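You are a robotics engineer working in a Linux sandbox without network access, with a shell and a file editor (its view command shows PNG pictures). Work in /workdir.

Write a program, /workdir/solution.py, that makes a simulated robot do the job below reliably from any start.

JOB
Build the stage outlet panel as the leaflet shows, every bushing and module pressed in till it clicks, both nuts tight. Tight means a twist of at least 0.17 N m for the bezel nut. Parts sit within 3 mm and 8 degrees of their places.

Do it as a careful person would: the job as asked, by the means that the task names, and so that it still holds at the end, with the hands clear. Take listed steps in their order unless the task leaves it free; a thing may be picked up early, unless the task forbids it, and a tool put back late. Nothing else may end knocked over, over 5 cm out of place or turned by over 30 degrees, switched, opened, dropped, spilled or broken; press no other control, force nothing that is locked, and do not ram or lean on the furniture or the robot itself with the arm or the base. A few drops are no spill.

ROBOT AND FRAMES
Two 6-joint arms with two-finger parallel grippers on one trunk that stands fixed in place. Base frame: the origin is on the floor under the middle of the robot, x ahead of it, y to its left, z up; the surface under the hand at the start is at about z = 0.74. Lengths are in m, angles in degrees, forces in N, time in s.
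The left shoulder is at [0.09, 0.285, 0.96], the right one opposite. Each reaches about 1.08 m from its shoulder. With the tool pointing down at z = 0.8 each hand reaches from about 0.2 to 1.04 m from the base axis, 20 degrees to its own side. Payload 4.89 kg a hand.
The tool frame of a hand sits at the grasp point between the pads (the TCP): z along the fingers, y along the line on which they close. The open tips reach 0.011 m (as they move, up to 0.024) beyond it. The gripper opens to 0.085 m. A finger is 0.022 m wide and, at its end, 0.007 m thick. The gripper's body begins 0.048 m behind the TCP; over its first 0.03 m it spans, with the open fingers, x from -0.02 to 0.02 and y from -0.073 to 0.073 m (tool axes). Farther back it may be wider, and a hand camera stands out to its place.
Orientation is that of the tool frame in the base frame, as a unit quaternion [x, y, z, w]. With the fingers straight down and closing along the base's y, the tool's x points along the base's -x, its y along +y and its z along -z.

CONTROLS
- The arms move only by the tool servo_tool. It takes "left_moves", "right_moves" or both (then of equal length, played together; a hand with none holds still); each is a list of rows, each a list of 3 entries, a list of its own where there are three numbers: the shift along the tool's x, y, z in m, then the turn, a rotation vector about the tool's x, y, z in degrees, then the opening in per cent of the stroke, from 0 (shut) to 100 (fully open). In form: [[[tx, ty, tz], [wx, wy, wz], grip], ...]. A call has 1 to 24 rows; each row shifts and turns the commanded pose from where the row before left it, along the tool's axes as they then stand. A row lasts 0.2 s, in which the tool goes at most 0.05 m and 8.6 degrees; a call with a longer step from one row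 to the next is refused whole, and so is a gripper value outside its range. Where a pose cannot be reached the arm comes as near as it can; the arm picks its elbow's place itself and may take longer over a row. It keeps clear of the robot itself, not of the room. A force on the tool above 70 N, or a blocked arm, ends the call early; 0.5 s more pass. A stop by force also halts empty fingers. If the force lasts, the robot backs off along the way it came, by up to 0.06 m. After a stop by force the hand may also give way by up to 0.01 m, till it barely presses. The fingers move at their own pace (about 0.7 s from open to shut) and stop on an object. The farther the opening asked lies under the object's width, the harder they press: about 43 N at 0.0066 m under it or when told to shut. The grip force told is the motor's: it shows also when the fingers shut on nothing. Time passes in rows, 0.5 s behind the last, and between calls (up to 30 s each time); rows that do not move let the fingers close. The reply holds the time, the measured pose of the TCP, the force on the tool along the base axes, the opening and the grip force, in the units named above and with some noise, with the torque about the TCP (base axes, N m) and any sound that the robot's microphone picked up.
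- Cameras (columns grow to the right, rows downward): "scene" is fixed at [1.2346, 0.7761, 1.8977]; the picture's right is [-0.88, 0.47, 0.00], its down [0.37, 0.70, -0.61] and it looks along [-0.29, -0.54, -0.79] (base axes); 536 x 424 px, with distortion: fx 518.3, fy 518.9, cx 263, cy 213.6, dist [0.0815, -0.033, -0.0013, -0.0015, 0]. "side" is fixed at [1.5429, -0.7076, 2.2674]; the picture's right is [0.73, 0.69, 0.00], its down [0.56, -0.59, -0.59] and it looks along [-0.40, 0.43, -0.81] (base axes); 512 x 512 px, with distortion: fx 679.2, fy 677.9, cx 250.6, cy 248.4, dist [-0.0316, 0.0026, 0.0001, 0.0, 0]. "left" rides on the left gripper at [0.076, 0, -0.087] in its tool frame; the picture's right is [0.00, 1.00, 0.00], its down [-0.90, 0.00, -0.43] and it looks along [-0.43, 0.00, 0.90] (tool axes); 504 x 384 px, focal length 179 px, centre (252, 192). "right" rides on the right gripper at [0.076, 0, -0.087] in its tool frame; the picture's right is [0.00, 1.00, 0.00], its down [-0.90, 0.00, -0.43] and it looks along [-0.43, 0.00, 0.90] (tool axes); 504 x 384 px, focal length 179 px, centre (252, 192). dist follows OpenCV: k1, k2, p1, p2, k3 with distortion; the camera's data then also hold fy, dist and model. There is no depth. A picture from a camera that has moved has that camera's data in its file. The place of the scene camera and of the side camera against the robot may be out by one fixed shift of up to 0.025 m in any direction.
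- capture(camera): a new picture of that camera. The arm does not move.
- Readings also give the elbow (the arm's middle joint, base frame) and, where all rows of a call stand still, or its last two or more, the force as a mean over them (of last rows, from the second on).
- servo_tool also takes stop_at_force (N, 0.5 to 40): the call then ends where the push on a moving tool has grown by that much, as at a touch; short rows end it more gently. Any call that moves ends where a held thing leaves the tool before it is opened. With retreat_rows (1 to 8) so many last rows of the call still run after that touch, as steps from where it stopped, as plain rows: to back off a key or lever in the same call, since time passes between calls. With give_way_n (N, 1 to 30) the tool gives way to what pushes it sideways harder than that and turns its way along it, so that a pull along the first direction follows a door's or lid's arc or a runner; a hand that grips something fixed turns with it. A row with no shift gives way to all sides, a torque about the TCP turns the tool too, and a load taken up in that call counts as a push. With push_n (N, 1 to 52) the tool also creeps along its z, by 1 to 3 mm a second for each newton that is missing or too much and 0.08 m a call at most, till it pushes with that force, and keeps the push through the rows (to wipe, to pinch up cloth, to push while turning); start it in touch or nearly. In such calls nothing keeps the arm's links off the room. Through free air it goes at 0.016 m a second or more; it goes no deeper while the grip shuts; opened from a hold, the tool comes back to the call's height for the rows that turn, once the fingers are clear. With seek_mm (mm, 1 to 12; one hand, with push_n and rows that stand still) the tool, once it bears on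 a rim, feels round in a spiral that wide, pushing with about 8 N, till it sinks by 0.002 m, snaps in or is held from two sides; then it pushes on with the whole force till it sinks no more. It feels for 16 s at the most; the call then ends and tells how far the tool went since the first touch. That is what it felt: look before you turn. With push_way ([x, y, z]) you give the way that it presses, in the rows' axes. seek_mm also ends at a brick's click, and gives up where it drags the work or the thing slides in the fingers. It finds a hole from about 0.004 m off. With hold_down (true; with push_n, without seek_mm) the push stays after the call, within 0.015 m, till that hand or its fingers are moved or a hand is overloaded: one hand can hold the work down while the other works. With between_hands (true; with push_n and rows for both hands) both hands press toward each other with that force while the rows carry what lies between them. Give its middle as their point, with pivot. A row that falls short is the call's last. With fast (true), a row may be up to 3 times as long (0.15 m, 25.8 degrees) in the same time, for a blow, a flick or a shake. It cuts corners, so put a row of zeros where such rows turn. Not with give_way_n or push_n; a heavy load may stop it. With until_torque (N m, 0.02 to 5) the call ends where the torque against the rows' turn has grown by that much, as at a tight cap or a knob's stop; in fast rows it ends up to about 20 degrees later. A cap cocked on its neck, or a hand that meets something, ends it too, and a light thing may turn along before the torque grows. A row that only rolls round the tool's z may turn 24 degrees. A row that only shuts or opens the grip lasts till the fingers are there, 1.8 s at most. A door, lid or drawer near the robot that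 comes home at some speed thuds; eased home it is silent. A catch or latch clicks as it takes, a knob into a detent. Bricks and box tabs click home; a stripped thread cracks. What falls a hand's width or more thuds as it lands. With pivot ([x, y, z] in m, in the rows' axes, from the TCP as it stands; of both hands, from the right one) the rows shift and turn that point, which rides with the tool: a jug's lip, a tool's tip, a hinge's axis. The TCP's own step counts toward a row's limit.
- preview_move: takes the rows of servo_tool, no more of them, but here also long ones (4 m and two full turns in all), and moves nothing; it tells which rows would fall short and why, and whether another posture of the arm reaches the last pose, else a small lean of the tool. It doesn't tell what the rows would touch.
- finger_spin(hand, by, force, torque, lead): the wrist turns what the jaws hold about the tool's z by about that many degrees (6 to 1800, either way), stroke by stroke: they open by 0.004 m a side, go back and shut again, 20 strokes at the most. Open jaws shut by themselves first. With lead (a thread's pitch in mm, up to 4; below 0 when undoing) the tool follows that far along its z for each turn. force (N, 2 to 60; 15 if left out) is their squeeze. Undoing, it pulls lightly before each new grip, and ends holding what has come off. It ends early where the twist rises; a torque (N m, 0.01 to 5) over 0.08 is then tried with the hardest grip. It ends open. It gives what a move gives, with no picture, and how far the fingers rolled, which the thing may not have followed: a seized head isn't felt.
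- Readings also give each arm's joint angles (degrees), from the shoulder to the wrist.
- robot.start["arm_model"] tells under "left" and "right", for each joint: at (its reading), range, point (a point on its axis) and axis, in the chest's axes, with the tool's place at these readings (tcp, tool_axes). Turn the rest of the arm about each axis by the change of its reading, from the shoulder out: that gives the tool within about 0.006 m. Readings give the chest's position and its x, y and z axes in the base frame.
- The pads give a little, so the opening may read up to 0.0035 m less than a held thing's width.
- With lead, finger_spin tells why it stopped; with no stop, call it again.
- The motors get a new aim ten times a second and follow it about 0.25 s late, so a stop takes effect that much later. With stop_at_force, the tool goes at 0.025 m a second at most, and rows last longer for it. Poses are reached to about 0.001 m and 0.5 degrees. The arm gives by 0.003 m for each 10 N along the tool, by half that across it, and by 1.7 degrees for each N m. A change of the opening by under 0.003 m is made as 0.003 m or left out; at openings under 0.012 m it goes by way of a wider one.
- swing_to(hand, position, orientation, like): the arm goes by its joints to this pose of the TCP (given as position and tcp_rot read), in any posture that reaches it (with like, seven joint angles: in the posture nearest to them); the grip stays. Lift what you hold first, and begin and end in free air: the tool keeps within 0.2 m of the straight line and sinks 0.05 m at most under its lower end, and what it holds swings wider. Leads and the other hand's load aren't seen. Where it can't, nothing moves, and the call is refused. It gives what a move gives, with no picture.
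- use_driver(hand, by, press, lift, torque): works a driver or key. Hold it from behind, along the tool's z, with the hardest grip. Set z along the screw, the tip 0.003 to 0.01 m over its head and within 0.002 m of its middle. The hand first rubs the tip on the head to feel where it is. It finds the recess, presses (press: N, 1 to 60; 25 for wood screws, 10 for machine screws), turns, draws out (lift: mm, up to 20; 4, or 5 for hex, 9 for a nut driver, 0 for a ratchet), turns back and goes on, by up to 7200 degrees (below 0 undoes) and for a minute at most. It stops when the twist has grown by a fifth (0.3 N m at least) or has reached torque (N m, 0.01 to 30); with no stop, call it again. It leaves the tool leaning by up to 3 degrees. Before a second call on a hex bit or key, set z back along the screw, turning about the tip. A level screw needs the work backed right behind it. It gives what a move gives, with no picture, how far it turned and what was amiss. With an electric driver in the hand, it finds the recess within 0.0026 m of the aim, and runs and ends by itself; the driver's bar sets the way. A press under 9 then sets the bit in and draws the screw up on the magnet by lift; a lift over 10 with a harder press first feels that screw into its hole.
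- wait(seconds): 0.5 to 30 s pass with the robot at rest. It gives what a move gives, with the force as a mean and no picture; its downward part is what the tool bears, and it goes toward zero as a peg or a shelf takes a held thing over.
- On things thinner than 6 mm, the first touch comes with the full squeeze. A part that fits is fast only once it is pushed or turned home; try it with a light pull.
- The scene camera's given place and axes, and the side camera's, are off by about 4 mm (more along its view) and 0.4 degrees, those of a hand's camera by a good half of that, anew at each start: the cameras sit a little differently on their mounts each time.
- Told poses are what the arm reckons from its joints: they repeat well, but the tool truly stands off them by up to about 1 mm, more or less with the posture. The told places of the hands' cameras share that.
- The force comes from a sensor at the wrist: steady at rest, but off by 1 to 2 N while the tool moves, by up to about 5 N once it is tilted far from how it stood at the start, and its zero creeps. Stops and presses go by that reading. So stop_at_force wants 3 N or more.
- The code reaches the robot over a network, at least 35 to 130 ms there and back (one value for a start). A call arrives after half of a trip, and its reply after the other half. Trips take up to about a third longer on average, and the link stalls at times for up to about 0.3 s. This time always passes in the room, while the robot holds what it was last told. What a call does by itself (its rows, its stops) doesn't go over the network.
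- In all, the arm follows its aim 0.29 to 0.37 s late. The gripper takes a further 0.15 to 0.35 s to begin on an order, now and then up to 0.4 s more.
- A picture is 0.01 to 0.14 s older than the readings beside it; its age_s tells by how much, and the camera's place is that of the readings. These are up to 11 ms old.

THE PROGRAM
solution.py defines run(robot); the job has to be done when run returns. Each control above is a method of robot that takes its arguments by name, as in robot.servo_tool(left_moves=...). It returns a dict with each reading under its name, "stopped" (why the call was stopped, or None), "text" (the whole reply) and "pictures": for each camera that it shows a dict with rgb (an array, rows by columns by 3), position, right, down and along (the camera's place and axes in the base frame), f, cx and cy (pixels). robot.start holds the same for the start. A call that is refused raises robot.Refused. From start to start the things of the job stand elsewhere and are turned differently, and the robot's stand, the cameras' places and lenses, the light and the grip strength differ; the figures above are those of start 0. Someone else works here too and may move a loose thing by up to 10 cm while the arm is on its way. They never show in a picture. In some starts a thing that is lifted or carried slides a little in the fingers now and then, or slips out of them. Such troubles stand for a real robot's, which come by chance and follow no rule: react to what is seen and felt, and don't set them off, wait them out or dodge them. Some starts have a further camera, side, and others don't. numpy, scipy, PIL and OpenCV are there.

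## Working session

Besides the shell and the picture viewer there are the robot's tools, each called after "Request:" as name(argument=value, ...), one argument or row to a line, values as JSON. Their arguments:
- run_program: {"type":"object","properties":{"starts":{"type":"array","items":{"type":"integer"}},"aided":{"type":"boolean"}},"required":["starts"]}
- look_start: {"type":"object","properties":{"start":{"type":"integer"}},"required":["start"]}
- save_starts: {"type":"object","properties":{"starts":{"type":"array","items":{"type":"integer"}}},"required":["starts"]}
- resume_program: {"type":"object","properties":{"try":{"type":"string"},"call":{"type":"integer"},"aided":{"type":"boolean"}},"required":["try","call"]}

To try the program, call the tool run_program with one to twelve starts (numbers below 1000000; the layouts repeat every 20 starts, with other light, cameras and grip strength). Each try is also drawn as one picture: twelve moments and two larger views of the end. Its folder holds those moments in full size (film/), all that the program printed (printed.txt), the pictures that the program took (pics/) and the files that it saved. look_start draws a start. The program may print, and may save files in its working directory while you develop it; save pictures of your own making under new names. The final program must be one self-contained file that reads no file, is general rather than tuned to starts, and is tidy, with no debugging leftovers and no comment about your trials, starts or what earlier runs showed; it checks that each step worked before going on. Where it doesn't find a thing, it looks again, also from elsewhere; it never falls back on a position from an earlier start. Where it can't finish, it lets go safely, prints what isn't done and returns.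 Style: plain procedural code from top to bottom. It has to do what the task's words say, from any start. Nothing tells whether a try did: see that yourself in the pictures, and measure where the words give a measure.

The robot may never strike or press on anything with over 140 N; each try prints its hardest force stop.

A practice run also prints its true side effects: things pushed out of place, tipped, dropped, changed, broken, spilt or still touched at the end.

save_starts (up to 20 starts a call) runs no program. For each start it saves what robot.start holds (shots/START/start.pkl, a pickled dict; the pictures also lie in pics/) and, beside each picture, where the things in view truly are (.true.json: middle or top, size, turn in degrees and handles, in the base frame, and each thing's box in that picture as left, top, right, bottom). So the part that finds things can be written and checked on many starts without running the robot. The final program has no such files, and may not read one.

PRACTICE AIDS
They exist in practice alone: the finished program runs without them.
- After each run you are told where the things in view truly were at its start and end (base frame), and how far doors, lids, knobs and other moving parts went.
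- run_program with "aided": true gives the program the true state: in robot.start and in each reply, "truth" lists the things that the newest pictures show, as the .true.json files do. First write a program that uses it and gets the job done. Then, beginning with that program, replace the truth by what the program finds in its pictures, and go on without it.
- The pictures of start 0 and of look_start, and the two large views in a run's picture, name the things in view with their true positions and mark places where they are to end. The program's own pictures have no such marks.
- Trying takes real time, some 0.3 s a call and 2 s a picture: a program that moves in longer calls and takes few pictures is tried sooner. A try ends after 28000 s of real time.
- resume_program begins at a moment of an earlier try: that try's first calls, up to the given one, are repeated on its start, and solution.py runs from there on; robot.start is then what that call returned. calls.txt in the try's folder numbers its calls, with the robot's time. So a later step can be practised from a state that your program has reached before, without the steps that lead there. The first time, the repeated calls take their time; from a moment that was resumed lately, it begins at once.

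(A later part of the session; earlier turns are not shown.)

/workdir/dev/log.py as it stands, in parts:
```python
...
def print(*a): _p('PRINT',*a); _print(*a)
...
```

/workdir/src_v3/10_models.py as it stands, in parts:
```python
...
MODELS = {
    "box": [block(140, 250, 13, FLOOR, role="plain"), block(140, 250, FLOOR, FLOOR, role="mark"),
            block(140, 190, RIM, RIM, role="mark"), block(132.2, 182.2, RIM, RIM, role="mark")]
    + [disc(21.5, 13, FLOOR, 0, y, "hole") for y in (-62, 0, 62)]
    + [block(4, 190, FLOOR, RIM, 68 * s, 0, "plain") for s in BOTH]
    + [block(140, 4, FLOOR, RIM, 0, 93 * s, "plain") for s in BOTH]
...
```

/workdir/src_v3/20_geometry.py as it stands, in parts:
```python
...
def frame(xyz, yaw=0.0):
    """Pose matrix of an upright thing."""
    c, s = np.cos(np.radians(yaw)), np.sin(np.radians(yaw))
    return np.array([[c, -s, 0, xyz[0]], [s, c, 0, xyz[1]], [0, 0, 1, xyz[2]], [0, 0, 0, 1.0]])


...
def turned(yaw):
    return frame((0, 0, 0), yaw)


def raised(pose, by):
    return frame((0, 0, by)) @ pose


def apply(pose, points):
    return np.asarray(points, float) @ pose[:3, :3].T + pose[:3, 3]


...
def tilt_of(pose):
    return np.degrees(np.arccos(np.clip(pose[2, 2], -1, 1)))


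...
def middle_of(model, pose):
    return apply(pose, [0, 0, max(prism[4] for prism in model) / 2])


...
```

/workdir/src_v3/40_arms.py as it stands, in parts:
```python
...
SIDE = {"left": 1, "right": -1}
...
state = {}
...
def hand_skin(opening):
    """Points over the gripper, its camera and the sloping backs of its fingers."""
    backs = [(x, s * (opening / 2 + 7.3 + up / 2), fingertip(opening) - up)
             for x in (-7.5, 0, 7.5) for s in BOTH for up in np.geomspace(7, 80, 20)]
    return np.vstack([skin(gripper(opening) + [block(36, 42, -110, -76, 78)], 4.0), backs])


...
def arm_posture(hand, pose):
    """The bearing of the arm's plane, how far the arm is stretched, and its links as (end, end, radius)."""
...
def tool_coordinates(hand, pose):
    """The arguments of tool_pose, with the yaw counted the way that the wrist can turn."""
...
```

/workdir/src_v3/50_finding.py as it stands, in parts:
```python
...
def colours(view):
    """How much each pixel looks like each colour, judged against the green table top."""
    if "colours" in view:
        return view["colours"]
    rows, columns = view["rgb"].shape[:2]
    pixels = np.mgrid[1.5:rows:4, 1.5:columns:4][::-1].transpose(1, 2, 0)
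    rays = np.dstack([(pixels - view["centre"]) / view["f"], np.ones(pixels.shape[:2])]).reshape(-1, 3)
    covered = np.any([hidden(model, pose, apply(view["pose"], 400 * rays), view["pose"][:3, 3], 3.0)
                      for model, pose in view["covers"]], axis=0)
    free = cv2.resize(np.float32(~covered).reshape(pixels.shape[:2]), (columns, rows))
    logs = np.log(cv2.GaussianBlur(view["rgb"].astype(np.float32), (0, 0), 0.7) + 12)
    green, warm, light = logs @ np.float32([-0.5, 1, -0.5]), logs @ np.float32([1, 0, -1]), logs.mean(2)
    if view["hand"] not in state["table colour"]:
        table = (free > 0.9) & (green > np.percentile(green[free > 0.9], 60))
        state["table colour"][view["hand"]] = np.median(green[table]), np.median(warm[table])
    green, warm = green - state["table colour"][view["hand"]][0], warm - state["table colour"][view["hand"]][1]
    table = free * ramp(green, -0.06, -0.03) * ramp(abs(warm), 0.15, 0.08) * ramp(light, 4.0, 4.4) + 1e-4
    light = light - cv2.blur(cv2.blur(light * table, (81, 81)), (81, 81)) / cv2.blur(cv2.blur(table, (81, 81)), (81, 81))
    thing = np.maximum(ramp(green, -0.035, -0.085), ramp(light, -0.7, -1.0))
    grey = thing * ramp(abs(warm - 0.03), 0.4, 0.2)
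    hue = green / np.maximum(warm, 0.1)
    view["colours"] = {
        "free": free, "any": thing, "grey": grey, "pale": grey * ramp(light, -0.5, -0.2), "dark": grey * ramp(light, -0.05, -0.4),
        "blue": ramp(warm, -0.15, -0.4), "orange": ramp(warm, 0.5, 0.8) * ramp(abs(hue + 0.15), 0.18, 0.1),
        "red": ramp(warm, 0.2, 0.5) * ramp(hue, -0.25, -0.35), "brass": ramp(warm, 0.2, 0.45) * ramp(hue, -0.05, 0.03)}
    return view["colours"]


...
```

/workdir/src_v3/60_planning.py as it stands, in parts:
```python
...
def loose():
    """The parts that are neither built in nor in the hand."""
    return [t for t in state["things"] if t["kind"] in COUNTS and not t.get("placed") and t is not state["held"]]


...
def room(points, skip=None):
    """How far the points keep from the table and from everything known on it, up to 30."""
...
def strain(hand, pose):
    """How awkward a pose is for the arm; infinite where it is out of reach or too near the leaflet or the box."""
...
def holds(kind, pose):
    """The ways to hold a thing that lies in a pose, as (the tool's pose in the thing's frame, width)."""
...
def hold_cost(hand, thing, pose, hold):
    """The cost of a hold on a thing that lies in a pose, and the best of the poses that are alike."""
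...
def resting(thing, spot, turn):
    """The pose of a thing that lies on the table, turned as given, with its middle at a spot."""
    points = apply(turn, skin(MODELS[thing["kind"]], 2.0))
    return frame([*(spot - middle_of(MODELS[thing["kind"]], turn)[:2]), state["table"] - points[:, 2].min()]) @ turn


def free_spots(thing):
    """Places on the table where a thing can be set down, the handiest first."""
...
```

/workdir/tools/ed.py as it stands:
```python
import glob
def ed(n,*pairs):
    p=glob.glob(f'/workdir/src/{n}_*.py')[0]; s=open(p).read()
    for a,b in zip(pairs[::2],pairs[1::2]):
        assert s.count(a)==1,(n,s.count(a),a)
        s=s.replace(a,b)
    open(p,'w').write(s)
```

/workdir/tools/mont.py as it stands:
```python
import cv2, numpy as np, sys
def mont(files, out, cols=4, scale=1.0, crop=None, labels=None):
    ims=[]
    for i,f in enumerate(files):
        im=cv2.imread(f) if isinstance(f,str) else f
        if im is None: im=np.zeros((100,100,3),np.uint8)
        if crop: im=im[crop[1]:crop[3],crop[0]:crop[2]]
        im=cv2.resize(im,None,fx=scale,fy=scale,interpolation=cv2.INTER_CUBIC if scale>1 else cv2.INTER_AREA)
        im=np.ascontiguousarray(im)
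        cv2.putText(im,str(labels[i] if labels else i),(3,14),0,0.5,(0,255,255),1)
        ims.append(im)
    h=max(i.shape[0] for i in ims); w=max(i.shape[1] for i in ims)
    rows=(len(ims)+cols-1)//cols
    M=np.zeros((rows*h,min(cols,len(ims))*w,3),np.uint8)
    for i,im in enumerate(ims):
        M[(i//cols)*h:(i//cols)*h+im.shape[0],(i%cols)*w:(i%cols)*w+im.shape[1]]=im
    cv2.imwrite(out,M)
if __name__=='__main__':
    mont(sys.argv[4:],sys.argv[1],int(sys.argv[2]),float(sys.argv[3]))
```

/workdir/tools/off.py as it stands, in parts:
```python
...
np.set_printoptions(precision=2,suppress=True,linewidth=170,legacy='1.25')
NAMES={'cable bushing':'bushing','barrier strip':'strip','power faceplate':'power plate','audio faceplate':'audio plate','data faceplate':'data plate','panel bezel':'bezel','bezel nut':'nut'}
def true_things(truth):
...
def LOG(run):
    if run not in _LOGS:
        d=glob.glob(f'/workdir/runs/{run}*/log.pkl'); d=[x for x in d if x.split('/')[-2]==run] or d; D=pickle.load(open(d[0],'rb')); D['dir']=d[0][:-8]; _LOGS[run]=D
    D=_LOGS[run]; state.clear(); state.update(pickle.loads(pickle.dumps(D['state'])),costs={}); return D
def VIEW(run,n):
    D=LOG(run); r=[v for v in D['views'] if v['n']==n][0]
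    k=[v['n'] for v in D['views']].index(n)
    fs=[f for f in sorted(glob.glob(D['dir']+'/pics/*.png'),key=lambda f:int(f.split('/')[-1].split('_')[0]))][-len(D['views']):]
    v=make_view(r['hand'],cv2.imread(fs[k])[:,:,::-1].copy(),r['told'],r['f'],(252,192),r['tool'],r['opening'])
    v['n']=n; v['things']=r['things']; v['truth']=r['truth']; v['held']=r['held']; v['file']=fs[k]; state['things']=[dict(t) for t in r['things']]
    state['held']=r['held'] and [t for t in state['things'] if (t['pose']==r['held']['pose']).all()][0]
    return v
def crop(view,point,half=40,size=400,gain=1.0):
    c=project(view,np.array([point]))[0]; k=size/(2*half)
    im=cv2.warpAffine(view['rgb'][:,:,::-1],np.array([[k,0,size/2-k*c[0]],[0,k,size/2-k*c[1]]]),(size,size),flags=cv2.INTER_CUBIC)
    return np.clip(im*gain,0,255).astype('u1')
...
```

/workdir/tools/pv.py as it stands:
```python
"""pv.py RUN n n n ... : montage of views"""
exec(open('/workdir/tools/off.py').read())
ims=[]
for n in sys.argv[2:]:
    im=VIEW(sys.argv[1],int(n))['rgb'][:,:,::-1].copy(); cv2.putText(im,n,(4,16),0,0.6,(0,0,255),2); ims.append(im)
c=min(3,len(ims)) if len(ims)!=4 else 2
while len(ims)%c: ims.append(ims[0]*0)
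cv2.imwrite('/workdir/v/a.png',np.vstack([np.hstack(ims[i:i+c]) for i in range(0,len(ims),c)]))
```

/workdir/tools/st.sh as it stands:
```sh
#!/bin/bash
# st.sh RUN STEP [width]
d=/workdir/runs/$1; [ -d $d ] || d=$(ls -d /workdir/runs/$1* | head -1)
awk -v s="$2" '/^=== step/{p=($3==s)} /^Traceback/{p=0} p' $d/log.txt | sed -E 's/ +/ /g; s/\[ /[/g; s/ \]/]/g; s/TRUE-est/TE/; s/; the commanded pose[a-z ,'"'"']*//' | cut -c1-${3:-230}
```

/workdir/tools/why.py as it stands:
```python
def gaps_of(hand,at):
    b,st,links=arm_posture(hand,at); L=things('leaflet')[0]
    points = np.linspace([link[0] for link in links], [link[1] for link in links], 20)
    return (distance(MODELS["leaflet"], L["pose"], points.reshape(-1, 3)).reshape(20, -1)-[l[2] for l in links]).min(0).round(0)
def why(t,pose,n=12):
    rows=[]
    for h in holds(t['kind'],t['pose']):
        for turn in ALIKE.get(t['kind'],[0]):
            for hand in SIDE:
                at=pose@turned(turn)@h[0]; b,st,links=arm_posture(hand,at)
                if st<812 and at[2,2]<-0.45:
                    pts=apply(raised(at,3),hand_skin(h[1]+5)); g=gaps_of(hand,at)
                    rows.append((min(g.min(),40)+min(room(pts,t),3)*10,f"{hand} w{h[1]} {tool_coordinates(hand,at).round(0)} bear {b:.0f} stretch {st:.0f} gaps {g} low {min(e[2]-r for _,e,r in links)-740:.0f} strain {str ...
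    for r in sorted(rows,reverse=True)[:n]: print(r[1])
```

```bash
cd /workdir && tools/st.sh 021_start19 19 200 | grep -vE " travel | look_from" | head -60
```

```text
=== step 19 nut at call 528 real 1178s
PLAN nut at [858.6 -142.1 756.] y-180.0 t178.3 cost 9.8 right last False (5.3s) w22 [861.9 -157.9 760.9 -77.4 -12.3 60.3] [793. -279.8 766.6 -0. 27. -0.]
 fit/locate nut [530] [858.5 -142.6 756.] y102.0 t178.3 d[-0.5 -0.2 0. -0. 0. -0.] q0.87
 fit/locate nut [532] [858.9 -142.3 756.] y102.0 t178.3 d[0.3 0.5 0. -0. 0. -0.] q0.86
 fit/locate nut [530, 532] [858.7 -142.3 755.9] y102.0 t178.3 d[-0. -0.2 0.1 -0. 0. -0.] q0.85
 #533 t1175.8 pick r [862. -157.8 783.8 -77.3 -12.6 60.1] e[0.3 0.3 0.3] F[-1.4 1.3 0.8] T[-0.29, -0.12, -0.09] op 29.1/0.1 
 #534 t1177.9 pick r [862.3 -157.8 761.8 -77.4 -12.2 59.7] e[0.3 0.3 1.] F[-2.7 1.7 3.4] T[-0.52, -0.21, -0.24] op 29.1/0.1 
 #535 t1180.1 pick r [861.9 -158.3 761.7 -77.9 -12. 59.6] e[-0.1 -0.2 0.9] F[-5.7 1.7 5.5] T[-0.72, -0.28, -0.48] op 22.1/50.3 
 #536 t1181.7 pick r [862. -158.6 770.7 -77.5 -12.4 60.] e[-0. -0.5 -0.1] F[-1.6 1.6 -0.1] T[-0.21, -0.13, -0.1] op 22.1/50.5 
 fit/check_hold nut [537] [858.8 -143. 765.1] y102.3 t178.8 d[-0.5 0.1 0. 0. 0.1 0.] q0.79
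 fit/check_hold nut [540] [797.7 -279.5 760.] y105.9 t90.0 d[0. 0.3 -0.1 -0. -0. -0.] q0.89
 #541 t1194.2 carry_to r [792.4 -279.7 767.3 -0.4 28.2 0.3] e[0. 0. 0.] F[-0.8 1.3 1.2] T[-0.2, -0.09, -0.06] op 22.1/50.0 stopped in row 7 (right hand): the force on the tool changed by as much as wa
 #542 t1195.2 set_down r [792.4 -279.7 767.3 -0.4 28.2 0.3] e[0. 0. 0.] F[-0.7 1.3 0.8] T[-0.2, -0.09, -0.06] op 22.1/50.3 
 #543 t1196.8 release r [792.4 -279.7 767.3 -0.4 28.2 0.3] e[0. 0. 0.] F[-0.7 1.2 0.8] T[-0.18, -0.09, -0.06] op 37.5/0.0 
 #544 t1198.5 release r [792.2 -279.7 792.1 -0.4 28.2 0.3] e[-0.2 0. -0.2] F[-0.7 1. -0.1] T[-0.15, -0.14, -0.04] op 37.5/0.0 
PLAN nut at [797.5 -279.8 750.4] y-63.4 t90.0 cost 0.0 right last False (16.9s) w22 [808. -279.8 771.6 0. -0. -0.] [748. -79.8 771.6 -0. -0. -0.]
 fit/locate nut [546] [798.5 -281.3 750.4] y-63.3 t90.0 d[0. -1.4 1. -0.1 -0. 0.] q0.72
 fit/locate nut [548] [799. -281.4 750.4] y-63.0 t90.0 d[-0. -0.1 0.5 -0.3 -0. 0.] q0.38
PRINT Trying again: the nut is not where it was.
 #549 t1223.8 free_hand r [808.8 -281.4 810.4 -0.1 -0.2 0.] e[-0.1 -0.2 -0.1] F[-0.9 0.8 -0.5] T[-0.17, -0.13, 0.0] op 37.5/0.1 
SEARCH nut from [798.5 -281.3 750.4] y-63.3 t90.0 at n549
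RECOG nut [557, 559, 561] seed [808.5 -287.3 739.3] y0.0 t0.0 -> [797.9 -287.1 751.1] y179.0 t92.0 score 1.63 (3.3s)
PLAN nut at [797.9 -287.1 751.1] y179.0 t92.0 cost 0.1 right last False (17.4s) w22 [809.1 -287.4 772. -1.1 -2. 0.] [748. -79.8 771.6 -0. -0. -0.]
 fit/locate nut [563] [798.2 -287.3 751.2] y179.9 t92.0 d[-0. -0.2 0.3 -1. -0. -0.] q0.85
 fit/locate nut [565] [797.7 -287.3 751.1] y179.6 t92.0 d[0. 0. -0.5 0.4 0. 0.] q0.71
 fit/locate nut [563, 565] [798.1 -287.3 751.] y179.9 t92.0 d[0.2 -0. 0.4 -0.3 -0. -0.] q0.78
 #566 t1273.0 pick r [809.2 -288. 790.7 -0.1 -1.8 -0.1] e[-0.2 -0.6 -0.5] F[-1.1 0.8 0.5] T[-0.11, -0.22, 0.02] op 38.1/0.0 
 #567 t1275.0 pick r [809.3 -287.7 771.6 -0.1 -1.8 -0.1] e[-0.1 -0.3 -0.2] F[-1. 0.7 0.9] T[-0.11, -0.16, 0.03] op 38.1/0.1 
 #568 t1277.4 pick r [809.3 -287.7 771.8 -0.1 -1.8 -0.1] e[-0.1 -0.3 -0.] F[-0.8 0.6 0.9] T[-0.12, -0.13, 0.02] op 21.3/50.0 
 #569 t1279.0 pick r [809.2 -287.7 781.3 -0.1 -1.8 -0.1] e[-0.2 -0.3 -0.5] F[-1.1 1. -0.8] T[-0.16, -0.17, 0.0] op 21.3/49.3 
 fit/check_hold nut [570] [797.9 -287.2 760.4] y179.9 t92.0 d[0. 0.5 -0.2 0. -0.1 -0.] q0.76
 fit/check_hold nut [572] [735.6 -79.3 760.9] y129.1 t90.2 d[0.1 0.1 -1.1 -0. -0.3 -0.] q0.86
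 #573 t1288.0 carry_to r [748.8 -79.9 774.1 0.3 -0.3 0.1] e[0. 0. 0.] F[-1.2 1.2 0.8] T[-0.17, -0.2, 0.02] op 21.3/49.6 stopped in row 8 (right hand): the force on the tool changed by as much as was a
 #574 t1289.0 set_down r [748.8 -79.9 774.1 0.3 -0.3 0.1] e[0. 0. 0.] F[-1.1 1.2 0.8] T[-0.19, -0.17, 0.02] op 21.3/50.6 
 #575 t1290.5 release r [748.8 -79.9 774. 0.5 -0.3 0.1] e[0. 0. -0.1] F[-1.2 1.3 0.6] T[-0.22, -0.18, 0.03] op 38.1/0.0 
 #576 t1292.3 release r [748.6 -80.1 798.4 0.5 -0.3 0.1] e[-0.2 -0.2 -0.7] F[-1. 0.9 -0.3] T[-0.17, -0.17, 0.01] op 38.1/0.1 
PLAN nut at [737.5 -79.8 750.4] y-63.4 t90.0 cost 0.3 right last False (3.3s) w22 [754. -79.8 771.6 -0. -0. -0.] [754. -39.8 771.6 0. -0. -0.]
 fit/locate nut [578] [739. -80.3 750.4] y-62.8 t90.0 d[-0. -0.4 1.5 -0.6 -0. 0.] q0.83
 fit/locate nut [580] [739.1 -79.9 750.4] y-62.3 t90.0 d[-0.1 0.4 0.1 -0.5 -0. 0.] q0.90
 fit/locate nut [578, 580] [739. -79.9 750.5] y-62.3 t90.0 d[-0.1 -0. -0.1 -0. -0. 0.] q0.89
 #581 t1304.7 pick r [755.1 -80.4 790.6 1.1 -0. 0.2] e[-0.4 -0.8 0.] F[-0.6 0.9 0.8] T[-0.15, -0.11, 0.02] op 38.1/0.1 
 #582 t1306.7 pick r [755.6 -80.1 771.5 1.1 -0. 0.2] e[0.1 -0.5 -0.3] F[-1. 0.8 0.5] T[-0.15, -0.14, 0.01] op 38.1/0.1 
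 #583 t1309.0 pick r [755.6 -80.1 771.6 1.1 -0. 0.2] e[0.1 -0.5 -0.2] F[-0.9 1.1 0.5] T[-0.18, -0.15, 0.01] op 21.3/49.8 
 #584 t1310.6 pick r [755.4 -80. 781.3 1.1 -0. 0.2] e[-0.1 -0.4 -0.5] F[-0.9 0.9 -0.5] T[-0.15, -0.16, 0.0] op 21.3/49.8 
 fit/check_hold nut [585] [739. -80. 760.3] y-178.8 t90.0 d[-0. 0.2 0.2 0. 0. -0.] q0.86
 fit/check_hold nut [587] [736.5 -39.6 760.2] y0.3 t89.8 d[0.1 0.1 -1.6 0. -0.3 -0.] q0.81
SLID nut [587] by [-0.9 -0. -1.3] rot [-0. -0.9 -0.]
 #588 t1316.0 carry_to r [754.7 -39.9 773.9 -0.2 -0.5 -0.1] e[0. 0. 0.] F[-0.7 0.6 1.5] T[-0.09, -0.14, 0.03] op 21.3/50.2 stopped in row 7 (right hand): the force on the tool changed by as much as wa
 #589 t1316.9 set_down r [754.7 -39.9 773.9 -0.2 -0.5 -0.1] e[0. 0. 0.] F[-0.6 0.6 0.8] T[-0.08, -0.12, 0.02] op 21.3/50.0 
 #590 t1318.7 release r [754.7 -39.9 773.9 -0.2 -0.5 -0.1] e[0. 0. 0.] F[-0.9 0.8 0.8] T[-0.13, -0.14, 0.02] op 38.1/0.0 
 #591 t1320.4 release r [754.7 -39.8 798.5 -0.2 -0.5 -0.1] e[0. 0.1 -0.4] F[-0.9 1. 0.] T[-0.16, -0.13, 0.02] op 38.1/0.1 
PLAN nut at [737.5 -39.8 750.4] y-63.4 t90.0 cost 0.6 right last False (3.8s) w22 [754. -39.8 771.6 0. -0. -0.] [754. -39.8 771.6 0. -0. -0.]
 fit/locate nut [593] [738.3 -39.8 750.4] y-63.4 t90.0 d[-0. 0.1 0.8 -0. -0. 0.] q0.89
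 fit/locate nut [595] [738.5 -39.4 750.4] y-63.2 t90.0 d[-0. 0.3 0.1 -0.2 -0. 0.] q0.86
 fit/locate nut [593, 595] [738.4 -39.5 750.5] y-63.3 t90.0 d[-0.1 -0. -0.1 0.1 0. -0.] q0.89
 #596 t1333.4 pick r [755. -40. 790.7 0.3 -0.2 0.1] e[0.1 -0.6 0.2] F[-1.2 1. 0.7] T[-0.19, -0.18, 0.03] op 38.1/0.1 
 #597 t1335.3 pick r [755.2 -39.4 771.8 0.3 -0.2 0.1] e[0.3 0. 0.1] F[-1. 1.1 0.4] T[-0.18, -0.16, 0.04] op 38.1/0.1 
 #598 t1337.7 pick r [755.1 -39.3 771.7 0.3 0.1 -0.3] e[0.2 0.1 -0.] F[-0.9 1.3 0.5] T[-0.22, -0.13, 0.03] op 21.3/50.7 
 #599 t1339.3 pick r [755.1 -39.5 781.6 0.3 0.1 -0.3] e[0.2 -0.1 -0.1] F[-1.4 1.1 -0.3] T[-0.18, -0.21, 0.03] op 21.3/50.1 
 fit/check_hold nut [600] [738.2 -39.2 760.4] y-179.8 t90.0 d[-0. 0.5 -0.1 -0. 0. -0.] q0.86
```

```bash
cd /workdir && tools/st.sh 021_start0 12 190 | grep -E "^(PLAN|PRINT|RECOG|SEARCH|SLID)" | head -24; echo; tools/st.sh 021_start6 12 250 | grep -vE "fit/" | sed -E 's/T\[[^]]*\]//' | head -24
```

```text
PLAN audio module at [902.6 209.2 773.8] y135.1 t179.7 cost 8.4 left last False (123.2s) w25 [891.2 220.5 765.6 135.2 38. -38.1] [854.1 319.3 765.8 -0. 44. -0.]
PLAN audio module at [848.1 319.3 748.9] y180.0 t82.0 cost 0.1 left last False (77.2s) w25 [875.5 319.3 773.8 -0. -1. -0.] [875.5 199.3 773.8 -0. -1. -0.]
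PLAN audio module at [848.1 199.3 748.9] y180.0 t82.0 cost 0.1 left last False (62.1s) w25 [875.5 199.3 773.8 -0. -1. -0.] [875.5 199.3 773.8 -0. -1. -0.]
PRINT Trying again: the audio module is not where it was.
SEARCH audio module from [848.1 199.3 748.9] y180.0 t82.0 at n449
RECOG audio module [457, 459, 461] seed [1014.1 311.3 789.9] y0.0 t0.0 -> [1015.4 310.7 790.1] y0.0 t2.1 score 0.00 (3.3s) TE [-150.8 -102.9 -55.7] yaw -10.0 tilt 81
RECOG audio module [463, 465, 468] seed [870.1 217.3 805.9] y0.0 t0.0 -> [869.9 198.1 838.] y59.7 t80.2 score 0.00 (4.8s) TE [-14.8 -3.8 -89.8] yaw -10.0 tilt 81
RECOG audio module [477, 479, 481] seed [584. 254. 805.9] y0.0 t0.0 -> [568.2 249.6 820.2] y-0.5 t83.4 score 0.00 (4.0s) TE [279.3 -42.5 -71.2] yaw -10.0 tilt 81
RECOG audio module [483, 485, 487] seed [888. 120. 805.9] y0.0 t0.0 -> [899.5 104.8 799.8] y152.5 t88.7 score 0.35 (5.9s) TE [17.5 -95.6 -5.2] yaw 1.0 tilt 0
RECOG audio module [496, 499, 502] seed [1064. 124. 789.9] y0.0 t0.0 -> [1064.4 124.6 791.2] y-0.0 t1.8 score 0.00 (3.5s) TE [-163. -110.3 -12.8] yaw 1.0 tilt 0
RECOG audio module [504, 507, 510] seed [1150. 298. 805.9] y0.0 t0.0 -> [1165.2 275.5 823.7] y100.0 t82.0 score 0.00 (3.7s) TE [-298.6 -83.8 -75.] yaw -10.0 tilt 81
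RECOG audio module [519, 521, 523] seed [830. 164. 773.9] y0.0 t0.0 -> [830. 172.9 802.8] y-40.7 t76.5 score 0.00 (6.6s) TE [22.1 46.1 -55.7] yaw -10.0 tilt 81
RECOG audio module [531, 534, 536] seed [1028. 138. 805.9] y0.0 t0.0 -> [1028. 136.8 805.2] y-0.0 t0.3 score 0.00 (3.5s) TE [-127.1 -122.8 -26.8] yaw 1.0 tilt 0
RECOG audio module [539, 542, 545] seed [1070. 160. 789.9] y0.0 t0.0 -> [1069.3 159.7 790.2] y-0.0 t2.3 score 0.00 (2.5s) TE [-205.9 48. -55.9] yaw -10.0 tilt 81
RECOG audio module [554, 556, 558] seed [588. 590. 773.9] y0.0 t0.0 -> [611. 600.9 801.8] y159.9 t85.9 score 0.00 (4.3s) TE [268.7 -398.3 -52.] yaw -10.0 tilt 81
RECOG audio module [560, 562, 564] seed [578. 302. 805.9] y0.0 t0.0 -> [572. 263.7 819.] y100.0 t81.1 score 0.00 (3.6s) TE [294.6 -71.9 -70.6] yaw -10.0 tilt 81
RECOG audio module [572, 575, 578] seed [1064. 582. 805.9] y0.0 t0.0 -> [1073.2 590.5 822.6] y180.0 t81.5 score 0.00 (2.6s) TE [-192.7 -383. -74.1] yaw -10.0 tilt 81
RECOG audio module [580, 582, 584] seed [824. 640. 789.9] y0.0 t0.0 -> [802.1 642.9 797.] y-0.0 t79.9 score 0.00 (3.8s) TE [45.5 -434.5 -48.9] yaw -10.0 tilt 81
RECOG audio module [593, 595, 597] seed [564. -232. 789.9] y0.0 t0.0 -> [549.6 -236.4 805.7] y19.4 t83.1 score 0.00 (3.5s) TE [264.6 212.9 -12.7] yaw 0.0 tilt 0
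RECOG audio module [587, 589, 591] seed [568. -152. 721.9] y0.0 t0.0 -> [570.2 -166.5 752.5] y-133.8 t91.6 score 0.00 (1.8s) TE [267. 136. 42.9] yaw 0.0 tilt 0
RECOG audio module [599, 601, 603] seed [1110. -60. 805.9] y0.0 t0.0 -> [1099.2 -41.3 837.] y-78.9 t84.5 score 0.00 (2.9s) TE [-199.6 42.8 -43.5] yaw 0.0 tilt 0
RECOG audio module [605, 608, 611] seed [1066. -314. 789.9] y0.0 t0.0 -> [1066.1 -313.9 790.2] y-0.0 t0.5 score 0.00 (4.0s) TE [-165.1 299.1 -11.8] yaw 0.0 tilt 0
RECOG audio module [620, 622, 624] seed [564. -276. 805.9] y0.0 t0.0 -> [545.5 -244.8 829.2] y-80.0 t82.7 score 0.00 (4.2s) TE [280.5 245.1 -36.3] yaw 0.0 tilt 0
RECOG audio module [626, 628, 630] seed [586. -322. 773.9] y0.0 t0.0 -> [585. -321.5 776.1] y0.1 t4.8 score 0.00 (2.4s) TE [242.8 306.2 2.3] yaw 0.0 tilt 0

=== step 12 audio module at call 306 real 729s
PLAN audio module at [594. 286. 739.] y0.0 t0.0 cost 2.1 left last True (0.0s) w25 [593.6 287.2 787.6 -75. 2. -7.5] [828.4 15.8 825.2 -75.2 2. -7.5]
 #308 t651.6 travel r [699.3 -450.4 1060.5 0. 0.1 0.2] e[-0.7 -0.4 0.5] F[-0.4 -0.3 0.1]  op 35.1/0.0 
 #309 t655.9 travel l [609.8 223.9 866.3 -74.7 1.9 -7.7] e[-0.7 -0.4 0.3] F[-1.1 -0.4 0.5]  op 34.7/0.1 
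PLAN audio module at [594.2 285.4 739.] y28.0 t0.0 cost 2.2 left last True (0.0s) w25 [593.3 286.4 787.6 -47. 5.3 -5.7] [828.4 15.8 825.2 -75.2 2. -7.5]
 #311 t660.4 travel l [642. 234.4 821.9 -47.1 5.3 -5.7] e[0.1 0.1 0.5] F[-0.7 -0.7 1.]  op 34.7/0.1 
 #313 t664.0 travel l [592.8 286. 802.2 -47.1 5.3 -5.7] e[-0.3 -0.3 0.1] F[-1.4 -0.8 0.5]  op 34.7/0.0 
 #315 t665.2 pick l [592.8 286. 802.2 -47.1 5.3 -5.7] e[-0.3 -0.3 0.1] F[-1.3 -0.5 0.9]  op 34.7/0.1 
 #316 t666.9 pick l [592.7 286. 787.2 -47.1 5.3 -5.7] e[-0.4 -0.3 -0.5] F[-1.3 -0.9 0.7]  op 34.7/0.0 
 #317 t669.1 pick l [592.7 286. 787.3 -47.1 5.3 -5.7] e[-0.4 -0.3 -0.4] F[-1.1 -0.8 0.6]  op 24.6/48.4 
 #318 t670.6 pick l [593.1 286.3 797.5 -47.1 5.3 -5.7] e[0. -0. -0.2] F[-0.8 -1. 0.5]  op 24.6/48.7 TE [1. -0.3 1.1] yaw 28.0 tilt 0
PRINT Trying again: the audio module slipped out of the fingers.
 #321 t675.0 free_hand l [617.2 257. 849.1 -49.8 5. -5.9] e[-0.3 -0.3 -0.1] F[-1.4 -0.7 0.4]  op 16.0/0.1 
SEARCH audio module from [618. 256.4 780.9] y25.3 t0.5 at n321
 #322 t678.6 travel l [663. 256.1 902. -0. 0. 0.3] e[0.2 -0.3 0.] F[-0.9 -0.3 0.4]  op 84.6/0.1 
 #324 t681.8 travel l [552. 333.8 873.7 0.3 39.9 -27.9] e[-0. -0.2 -0.2] F[-0.5 -1. 1.8]  op 84.6/0.0 
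 #326 t685.2 travel l [713.4 327.2 858.4 -0. -20. -28.2] e[-0.3 -0.5 -0.4] F[-1.9 -0.6 -0.2]  op 84.6/0.1 
 #328 t688.7 travel l [617.4 301.8 790.6 -0.2 20. -28.] e[-0. -0.1 0.1] F[-1. -0.6 0.6]  op 84.6/0.1 
 #331 t696.1 travel l [545.1 317. 791.2 140.1 -19.9 -0.1] e[0.6 -0.1 0.1] F[-0.4 -1.3 -0.2]  op 84.6/0.1 
 #334 t703.8 travel l [595.2 305.5 801.1 -0. 40. -28.] e[-0.4 0.1 -0.] F[-1.3 -0.7 1.3]  op 84.6/0.0 
RECOG audio module [329, 332, 335] seed [562. 248.4 805.] y0.0 t0.0 -> [611.2 239.8 816.3] y179.6 t80.7 score 0.00 (6.5s) TE [-22.8 37.8 -67.] yaw 0.0 tilt 81
 #336 t711.6 travel l [596.1 231.5 857.1 -0.1 -0.3 -27.9] e[-0.1 0.2 0.] F[-1.8 -0.5 0.2]  op 84.6/0.1 
 #339 t719.5 travel l [485.6 167.1 983.7 -137. 40.7 25.4] e[0. 0. 0.] F[0.5 0.3 3.8]  op 85.0/0.4 stops so far: 1, the hardest at 86 N stopped in row 8 (left hand): the force on the tool passed its limit at 86 N (the readings are 
PRINT Trying again: the left arm did not get where it was sent.
```

```bash
cd /workdir && cat > /tmp/a.py <<'E'
exec(open('/workdir/tools/off.py').read()); exec(open('/workdir/tools/why.py').read())
D=LOG('021_start19')
t=[t for t in loose() if t['kind']=='nut'][0]
print(t['pose'], state['table'])
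spot=free_spots(t)[0]; end=resting(t,spot,turned(0)); print(end[:3,3])
for h in holds('nut',t['pose']):
    p=180-tilt_of(h[0])
    if 25<p<65:
        for hand in SIDE:
            a,here=hold_cost(hand,t,t['pose'],h); b,there=hold_cost(hand,t,end,h)
            print(hand,round(p),h[0][:3,3],round(a,1),round(b,1),apply(end@h[0],hand_skin(27))[:,2].min()-state['table'])
E
python3 /tmp/a.py | head -40
```

```text
[[  0.     0.     1.   737.5 ]
 [ -0.     1.    -0.   -39.84]
 [ -1.    -0.     0.   750.37]
 [  0.     0.     0.     1.  ]] 739.2705657262638
[745.   -39.84 739.27]
left 63 [18.94  0.   20.15] inf inf -0.532876001393447
right 63 [18.94  0.   20.15] inf inf -0.532876001393447
left 63 [16.21  0.   25.5 ] inf inf 4.813163143736801
right 63 [16.21  0.   25.5 ] inf inf 4.813163143736801
left 63 [21.66  0.   14.8 ] inf inf -5.878915146523582
right 63 [21.66  0.   14.8 ] inf inf -5.878915146523582
left 54 [17.2   0.   22.99] inf inf 0.005985937412219755
right 54 [17.2   0.   22.99] inf inf 0.005985937412219755
left 54 [13.67  0.   27.85] inf inf 4.860087903661906
right 54 [13.67  0.   27.85] inf inf 4.860087903661906
left 54 [20.72  0.   18.14] inf inf -4.848116028837467
right 54 [20.72  0.   18.14] inf inf -4.848116028837467
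left 45 [15.03  0.   25.53] inf inf 0.8032453300746738
right 45 [15.03  0.   25.53] inf inf 0.8032453300746738
left 45 [10.79  0.   29.77] inf inf 5.045886017193993
right 45 [10.79  0.   29.77] inf inf 5.045886017193993
left 45 [19.27  0.   21.29] inf inf -3.439395357044532
right 45 [19.27  0.   21.29] inf inf -3.439395357044532
left 36 [12.49  0.   27.7 ] inf inf 1.8392710043943907
right 36 [12.49  0.   27.7 ] inf inf 1.8392710043943907
left 36 [ 7.64  0.   31.22] inf inf 5.365982518149281
right 36 [ 7.64  0.   31.22] inf inf 5.365982518149281
left 36 [17.35  0.   24.17] inf inf -1.6874405093603855
right 36 [17.35  0.   24.17] inf inf -1.6874405093603855
left 27 [ 9.65  0.   29.44] inf inf 3.0885525698975016
right 27 [ 9.65  0.   29.44] inf 5.9 3.0885525698975016
left 27 [ 4.3   0.   32.16] inf inf 5.812495568334725
right 27 [ 4.3   0.   32.16] inf 7.7 5.812495568334725
left 27 [15.    0.   26.71] inf inf 0.36460957146016426
right 27 [15.    0.   26.71] inf 4.4 0.36460957146016426
left 27 [-9.65  0.   29.44] inf inf 3.0885525698975016
right 27 [-9.65  0.   29.44] inf 5.9 3.0885525698975016
left 27 [-15.     0.    26.71] inf inf 0.36460957146016426
right 27 [-15.     0.    26.71] inf 4.5 0.36460957146016426
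left 27 [-4.3   0.   32.16] inf inf 5.812495568334725
```

```bash
cd /workdir && cat > /tmp/a.py <<'E'
exec(open('/workdir/tools/off.py').read()); exec(open('/workdir/tools/why.py').read())
D=LOG('021_start19')
t=[t for t in loose() if t['kind']=='nut'][0]
print(np.array(free_spots(t)).round())
end=resting(t,np.array([790,-280.]),turned(0)); print(end[:3,3])
h=[h for h in holds('nut',t['pose']) if abs(180-tilt_of(h[0])-45)<1][1]
for pose in (end,frame((50,-240,0))@t['pose']):
  for turn in range(0,360,30):
    at=pose@turned(turn)@h[0]; hand='right'; b,st,links=arm_posture(hand,at); pts=apply(raised(at,3),hand_skin(h[1]+5))
    print(turn,at[2,1:3],tool_coordinates(hand,at).round(),round(st),gaps_of(hand,at),strain(hand,at),room(pts,t))
E
python3 /tmp/a.py | cut -c1-170 | tr -s ' ' | head -60
```

```text
[[ 745. -40.]
 [ 745. -80.]
 [ 745. 40.]
 [ 715. -80.]
 [ 745. 80.]
 [ 685. -40.]
 [ 685. -80.]
 [ 685. 40.]
 [ 745. 120.]
 [ 685. 80.]
 [ 715. 120.]
 [ 805. -200.]
 [ 685. 120.]
 [ 685. -160.]
 [ 715. 160.]
 [ 835. 200.]
 [ 865. 200.]
 [ 685. 160.]
 [ 805. -240.]
 [ 745. 200.]]
[ 790. -280. 739.27]
0 [ 0. -0.71] [ 801. -280. 769. -0. -45. 0.] 844 [ 9. 4. 137. 298. 298.] inf 8.045886017193993
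30 [ 0. -0.71] [ 799. -275. 769. 30. -39. -22.] 835 [-24. -29. 91. 267. 267.] inf 8.045886017193993
60 [ 0. -0.71] [ 795. -271. 769. 60. -22. -39.] 780 [ 53. 47. 74. 196. 196.] 2.1523421110497054 8.045886017193993
90 [ 0. -0.71] [ 790. -269. 769. 90. -0. -45.] 689 [148. 140. 64. 91. 91.] 0.4122851615910602 8.045886017193993
120 [ 0. -0.71] [ 785. -271. 769. 120. 22. -39.] 597 [184. 177. 36. -13. -13.] inf 8.045886017193993
150 [ 0. -0.71] [ 781. -275. 769. 150. 39. -22.] 530 [186. 185. 55. -69. -69.] inf 8.045886017193993
180 [ 0. -0.71] [ 779. -280. 769. 180. 45. -0.] 487 [188. 192. 135. 0. -2.] inf 8.045886017193993
210 [ 0. -0.71] [ 781. -285. 769. -150. 39. 22.] 487 [197. 211. 203. 76. 76.] 0.7753344784559466 8.045886017193993
240 [ 0. -0.71] [ 785. -289. 769. -120. 22. 39.] 531 [206. 228. 247. 139. 139.] 0.44122607645445705 8.045886017193993
270 [ 0. -0.71] [ 790. -291. 769. -90. 0. 45.] 622 [194. 214. 266. 206. 206.] 0.15385470490971803 8.045886017193993
300 [ 0. -0.71] [ 795. -289. 769. -60. -22. 39.] 727 [144. 150. 246. 266. 266.] 0.0 8.045886017193993
330 [ 0. -0.71] [ 799. -285. 769. -30. -39. 22.] 806 [ 58. 54. 184. 298. 298.] 2.776156541895456 8.045886017193993
0 [-0. 0.71] [ 817. -280. 740. -0. -135. 0.] 1050 [ 65. 60. 136. 370. 329.] inf -164.4694878164887
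30 [0.5 0.61] [ 817. -274. 741. 66. -114. -57.] 1052 [ 54. 49. 82. 352. 313.] inf -147.28246309783958
60 [0.87 0.35] [ 817. -270. 745. 109. -84. -72.] 1028 [ 41. 34. 47. 321. 292.] inf -97.0810011541688
90 [1. 0.] [ 817. -269. 750. 135. -64. -64.] 980 [ 20. 12. 40. 297. 281.] inf -46.69999999999993
120 [ 0.87 -0.35] [ 817. -270. 756. 153. -52. -45.] 926 [ -4. -10. 57. 294. 291.] inf -21.41101582632041
150 [ 0.5 -0.61] [ 817. -274. 760. 167. -47. -23.] 884 [-19. -24. 92. 300. 300.] inf -8.471870492595485
180 [ 0. -0.71] [ 817. -280. 761. 180. -45. -0.] 860 [ 9. 4. 137. 308. 308.] inf -1.2154520515791312
210 [-0.5 -0.61] [ 817. -285. 760. -167. -47. 23.] 856 [ 51. 46. 179. 329. 329.] inf -8.471870492595485
240 [-0.87 -0.35] [ 817. -289. 756. -153. -52. 45.] 879 [ 82. 77. 211. 353. 352.] inf -21.41101582632041
270 [-1. -0.] [ 817. -291. 750. -135. -64. 64.] 926 [ 96. 91. 224. 372. 359.] inf -46.69999999999993
300 [-0.87 0.35] [ 817. -289. 745. -109. -84. 72.] 982 [ 92. 87. 218. 383. 355.] inf -97.0810011541688
330 [-0.5 0.61] [ 817. -285. 741. -66. -114. 57.] 1026 [ 79. 74. 187. 382. 343.] inf -147.28246309783958
```

```bash
cd /workdir && python3 tools/pv.py 021_start6 323 325 327 && cp v/a.png v/b.png && python3 - <<'E'
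exec(open('/workdir/tools/off.py').read())
D=LOG('021_start0'); ns=[v['n'] for v in D['views'] if 449<v['n']<457]; print(ns)
ims=[VIEW('021_start0',n)['rgb'][:,:,::-1] for n in ns]
cv2.imwrite('v/a.png',np.vstack([cv2.imread('v/b.png'),np.hstack(ims)]))
E
```

```text
[451, 453, 455]
```

View /workdir/v/a.png

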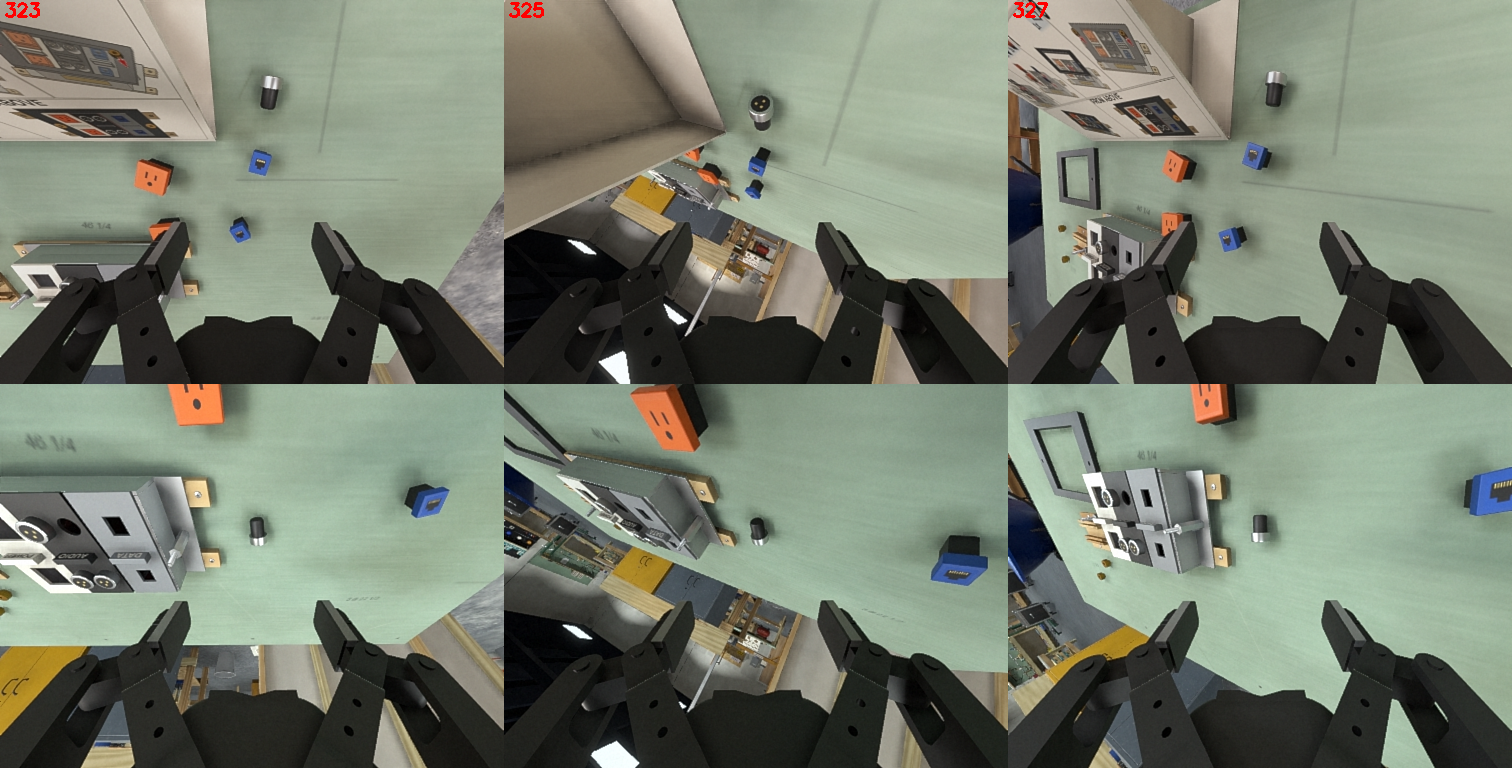

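```bash
cd /workdir && python3 - <<'E'
exec(open('tools/ed.py').read())
ed(50,'''        "free": free, "any": thing,''','''        "light": light, "warm": warm, "green": green, "free": free, "any": thing,''')
E
cat > /tmp/a.py <<'E'
exec(open('/workdir/tools/off.py').read())
ims=[]
for run in ('020_start12','020_start13','020_start15','020_start16','021_start0','021_start18'):
    D=LOG(run); k=0
    for ns,i,seed,T,s in D['recog']:
        if None in ns: continue
        v=VIEW(run,ns[0]); t=state['things'][i]
        if t['kind']!='bushing': continue
        c=middle_of(MODELS['bushing'],seed)
        ts=[x for x in v['truth'] if x['name']=='cable bushing' and norm(np.array(x['centre'][:2])*1000-c[:2])<20]
        if not ts: continue
        k+=1
        if k%5!=1 or k>6: continue
        c=np.array(ts[0]['centre'])*1000
        L=colours(v)['light']; a=crop(v,c,50,150)
        b=cv2.applyColorMap(crop({**v,'rgb':np.uint8(np.clip(-L/2,0,1)*255)[...,None].repeat(3,2)},c,50,150),cv2.COLORMAP_JET)
        ims.append(np.vstack([a,b]))
bar=cv2.applyColorMap(np.uint8(np.linspace(0,255,300))[:,None].repeat(20,1),cv2.COLORMAP_JET)
cv2.imwrite('v/a.png',np.hstack(ims+[bar])); print(len(ims))
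E
python3 /tmp/a.py
```

```text
8
```

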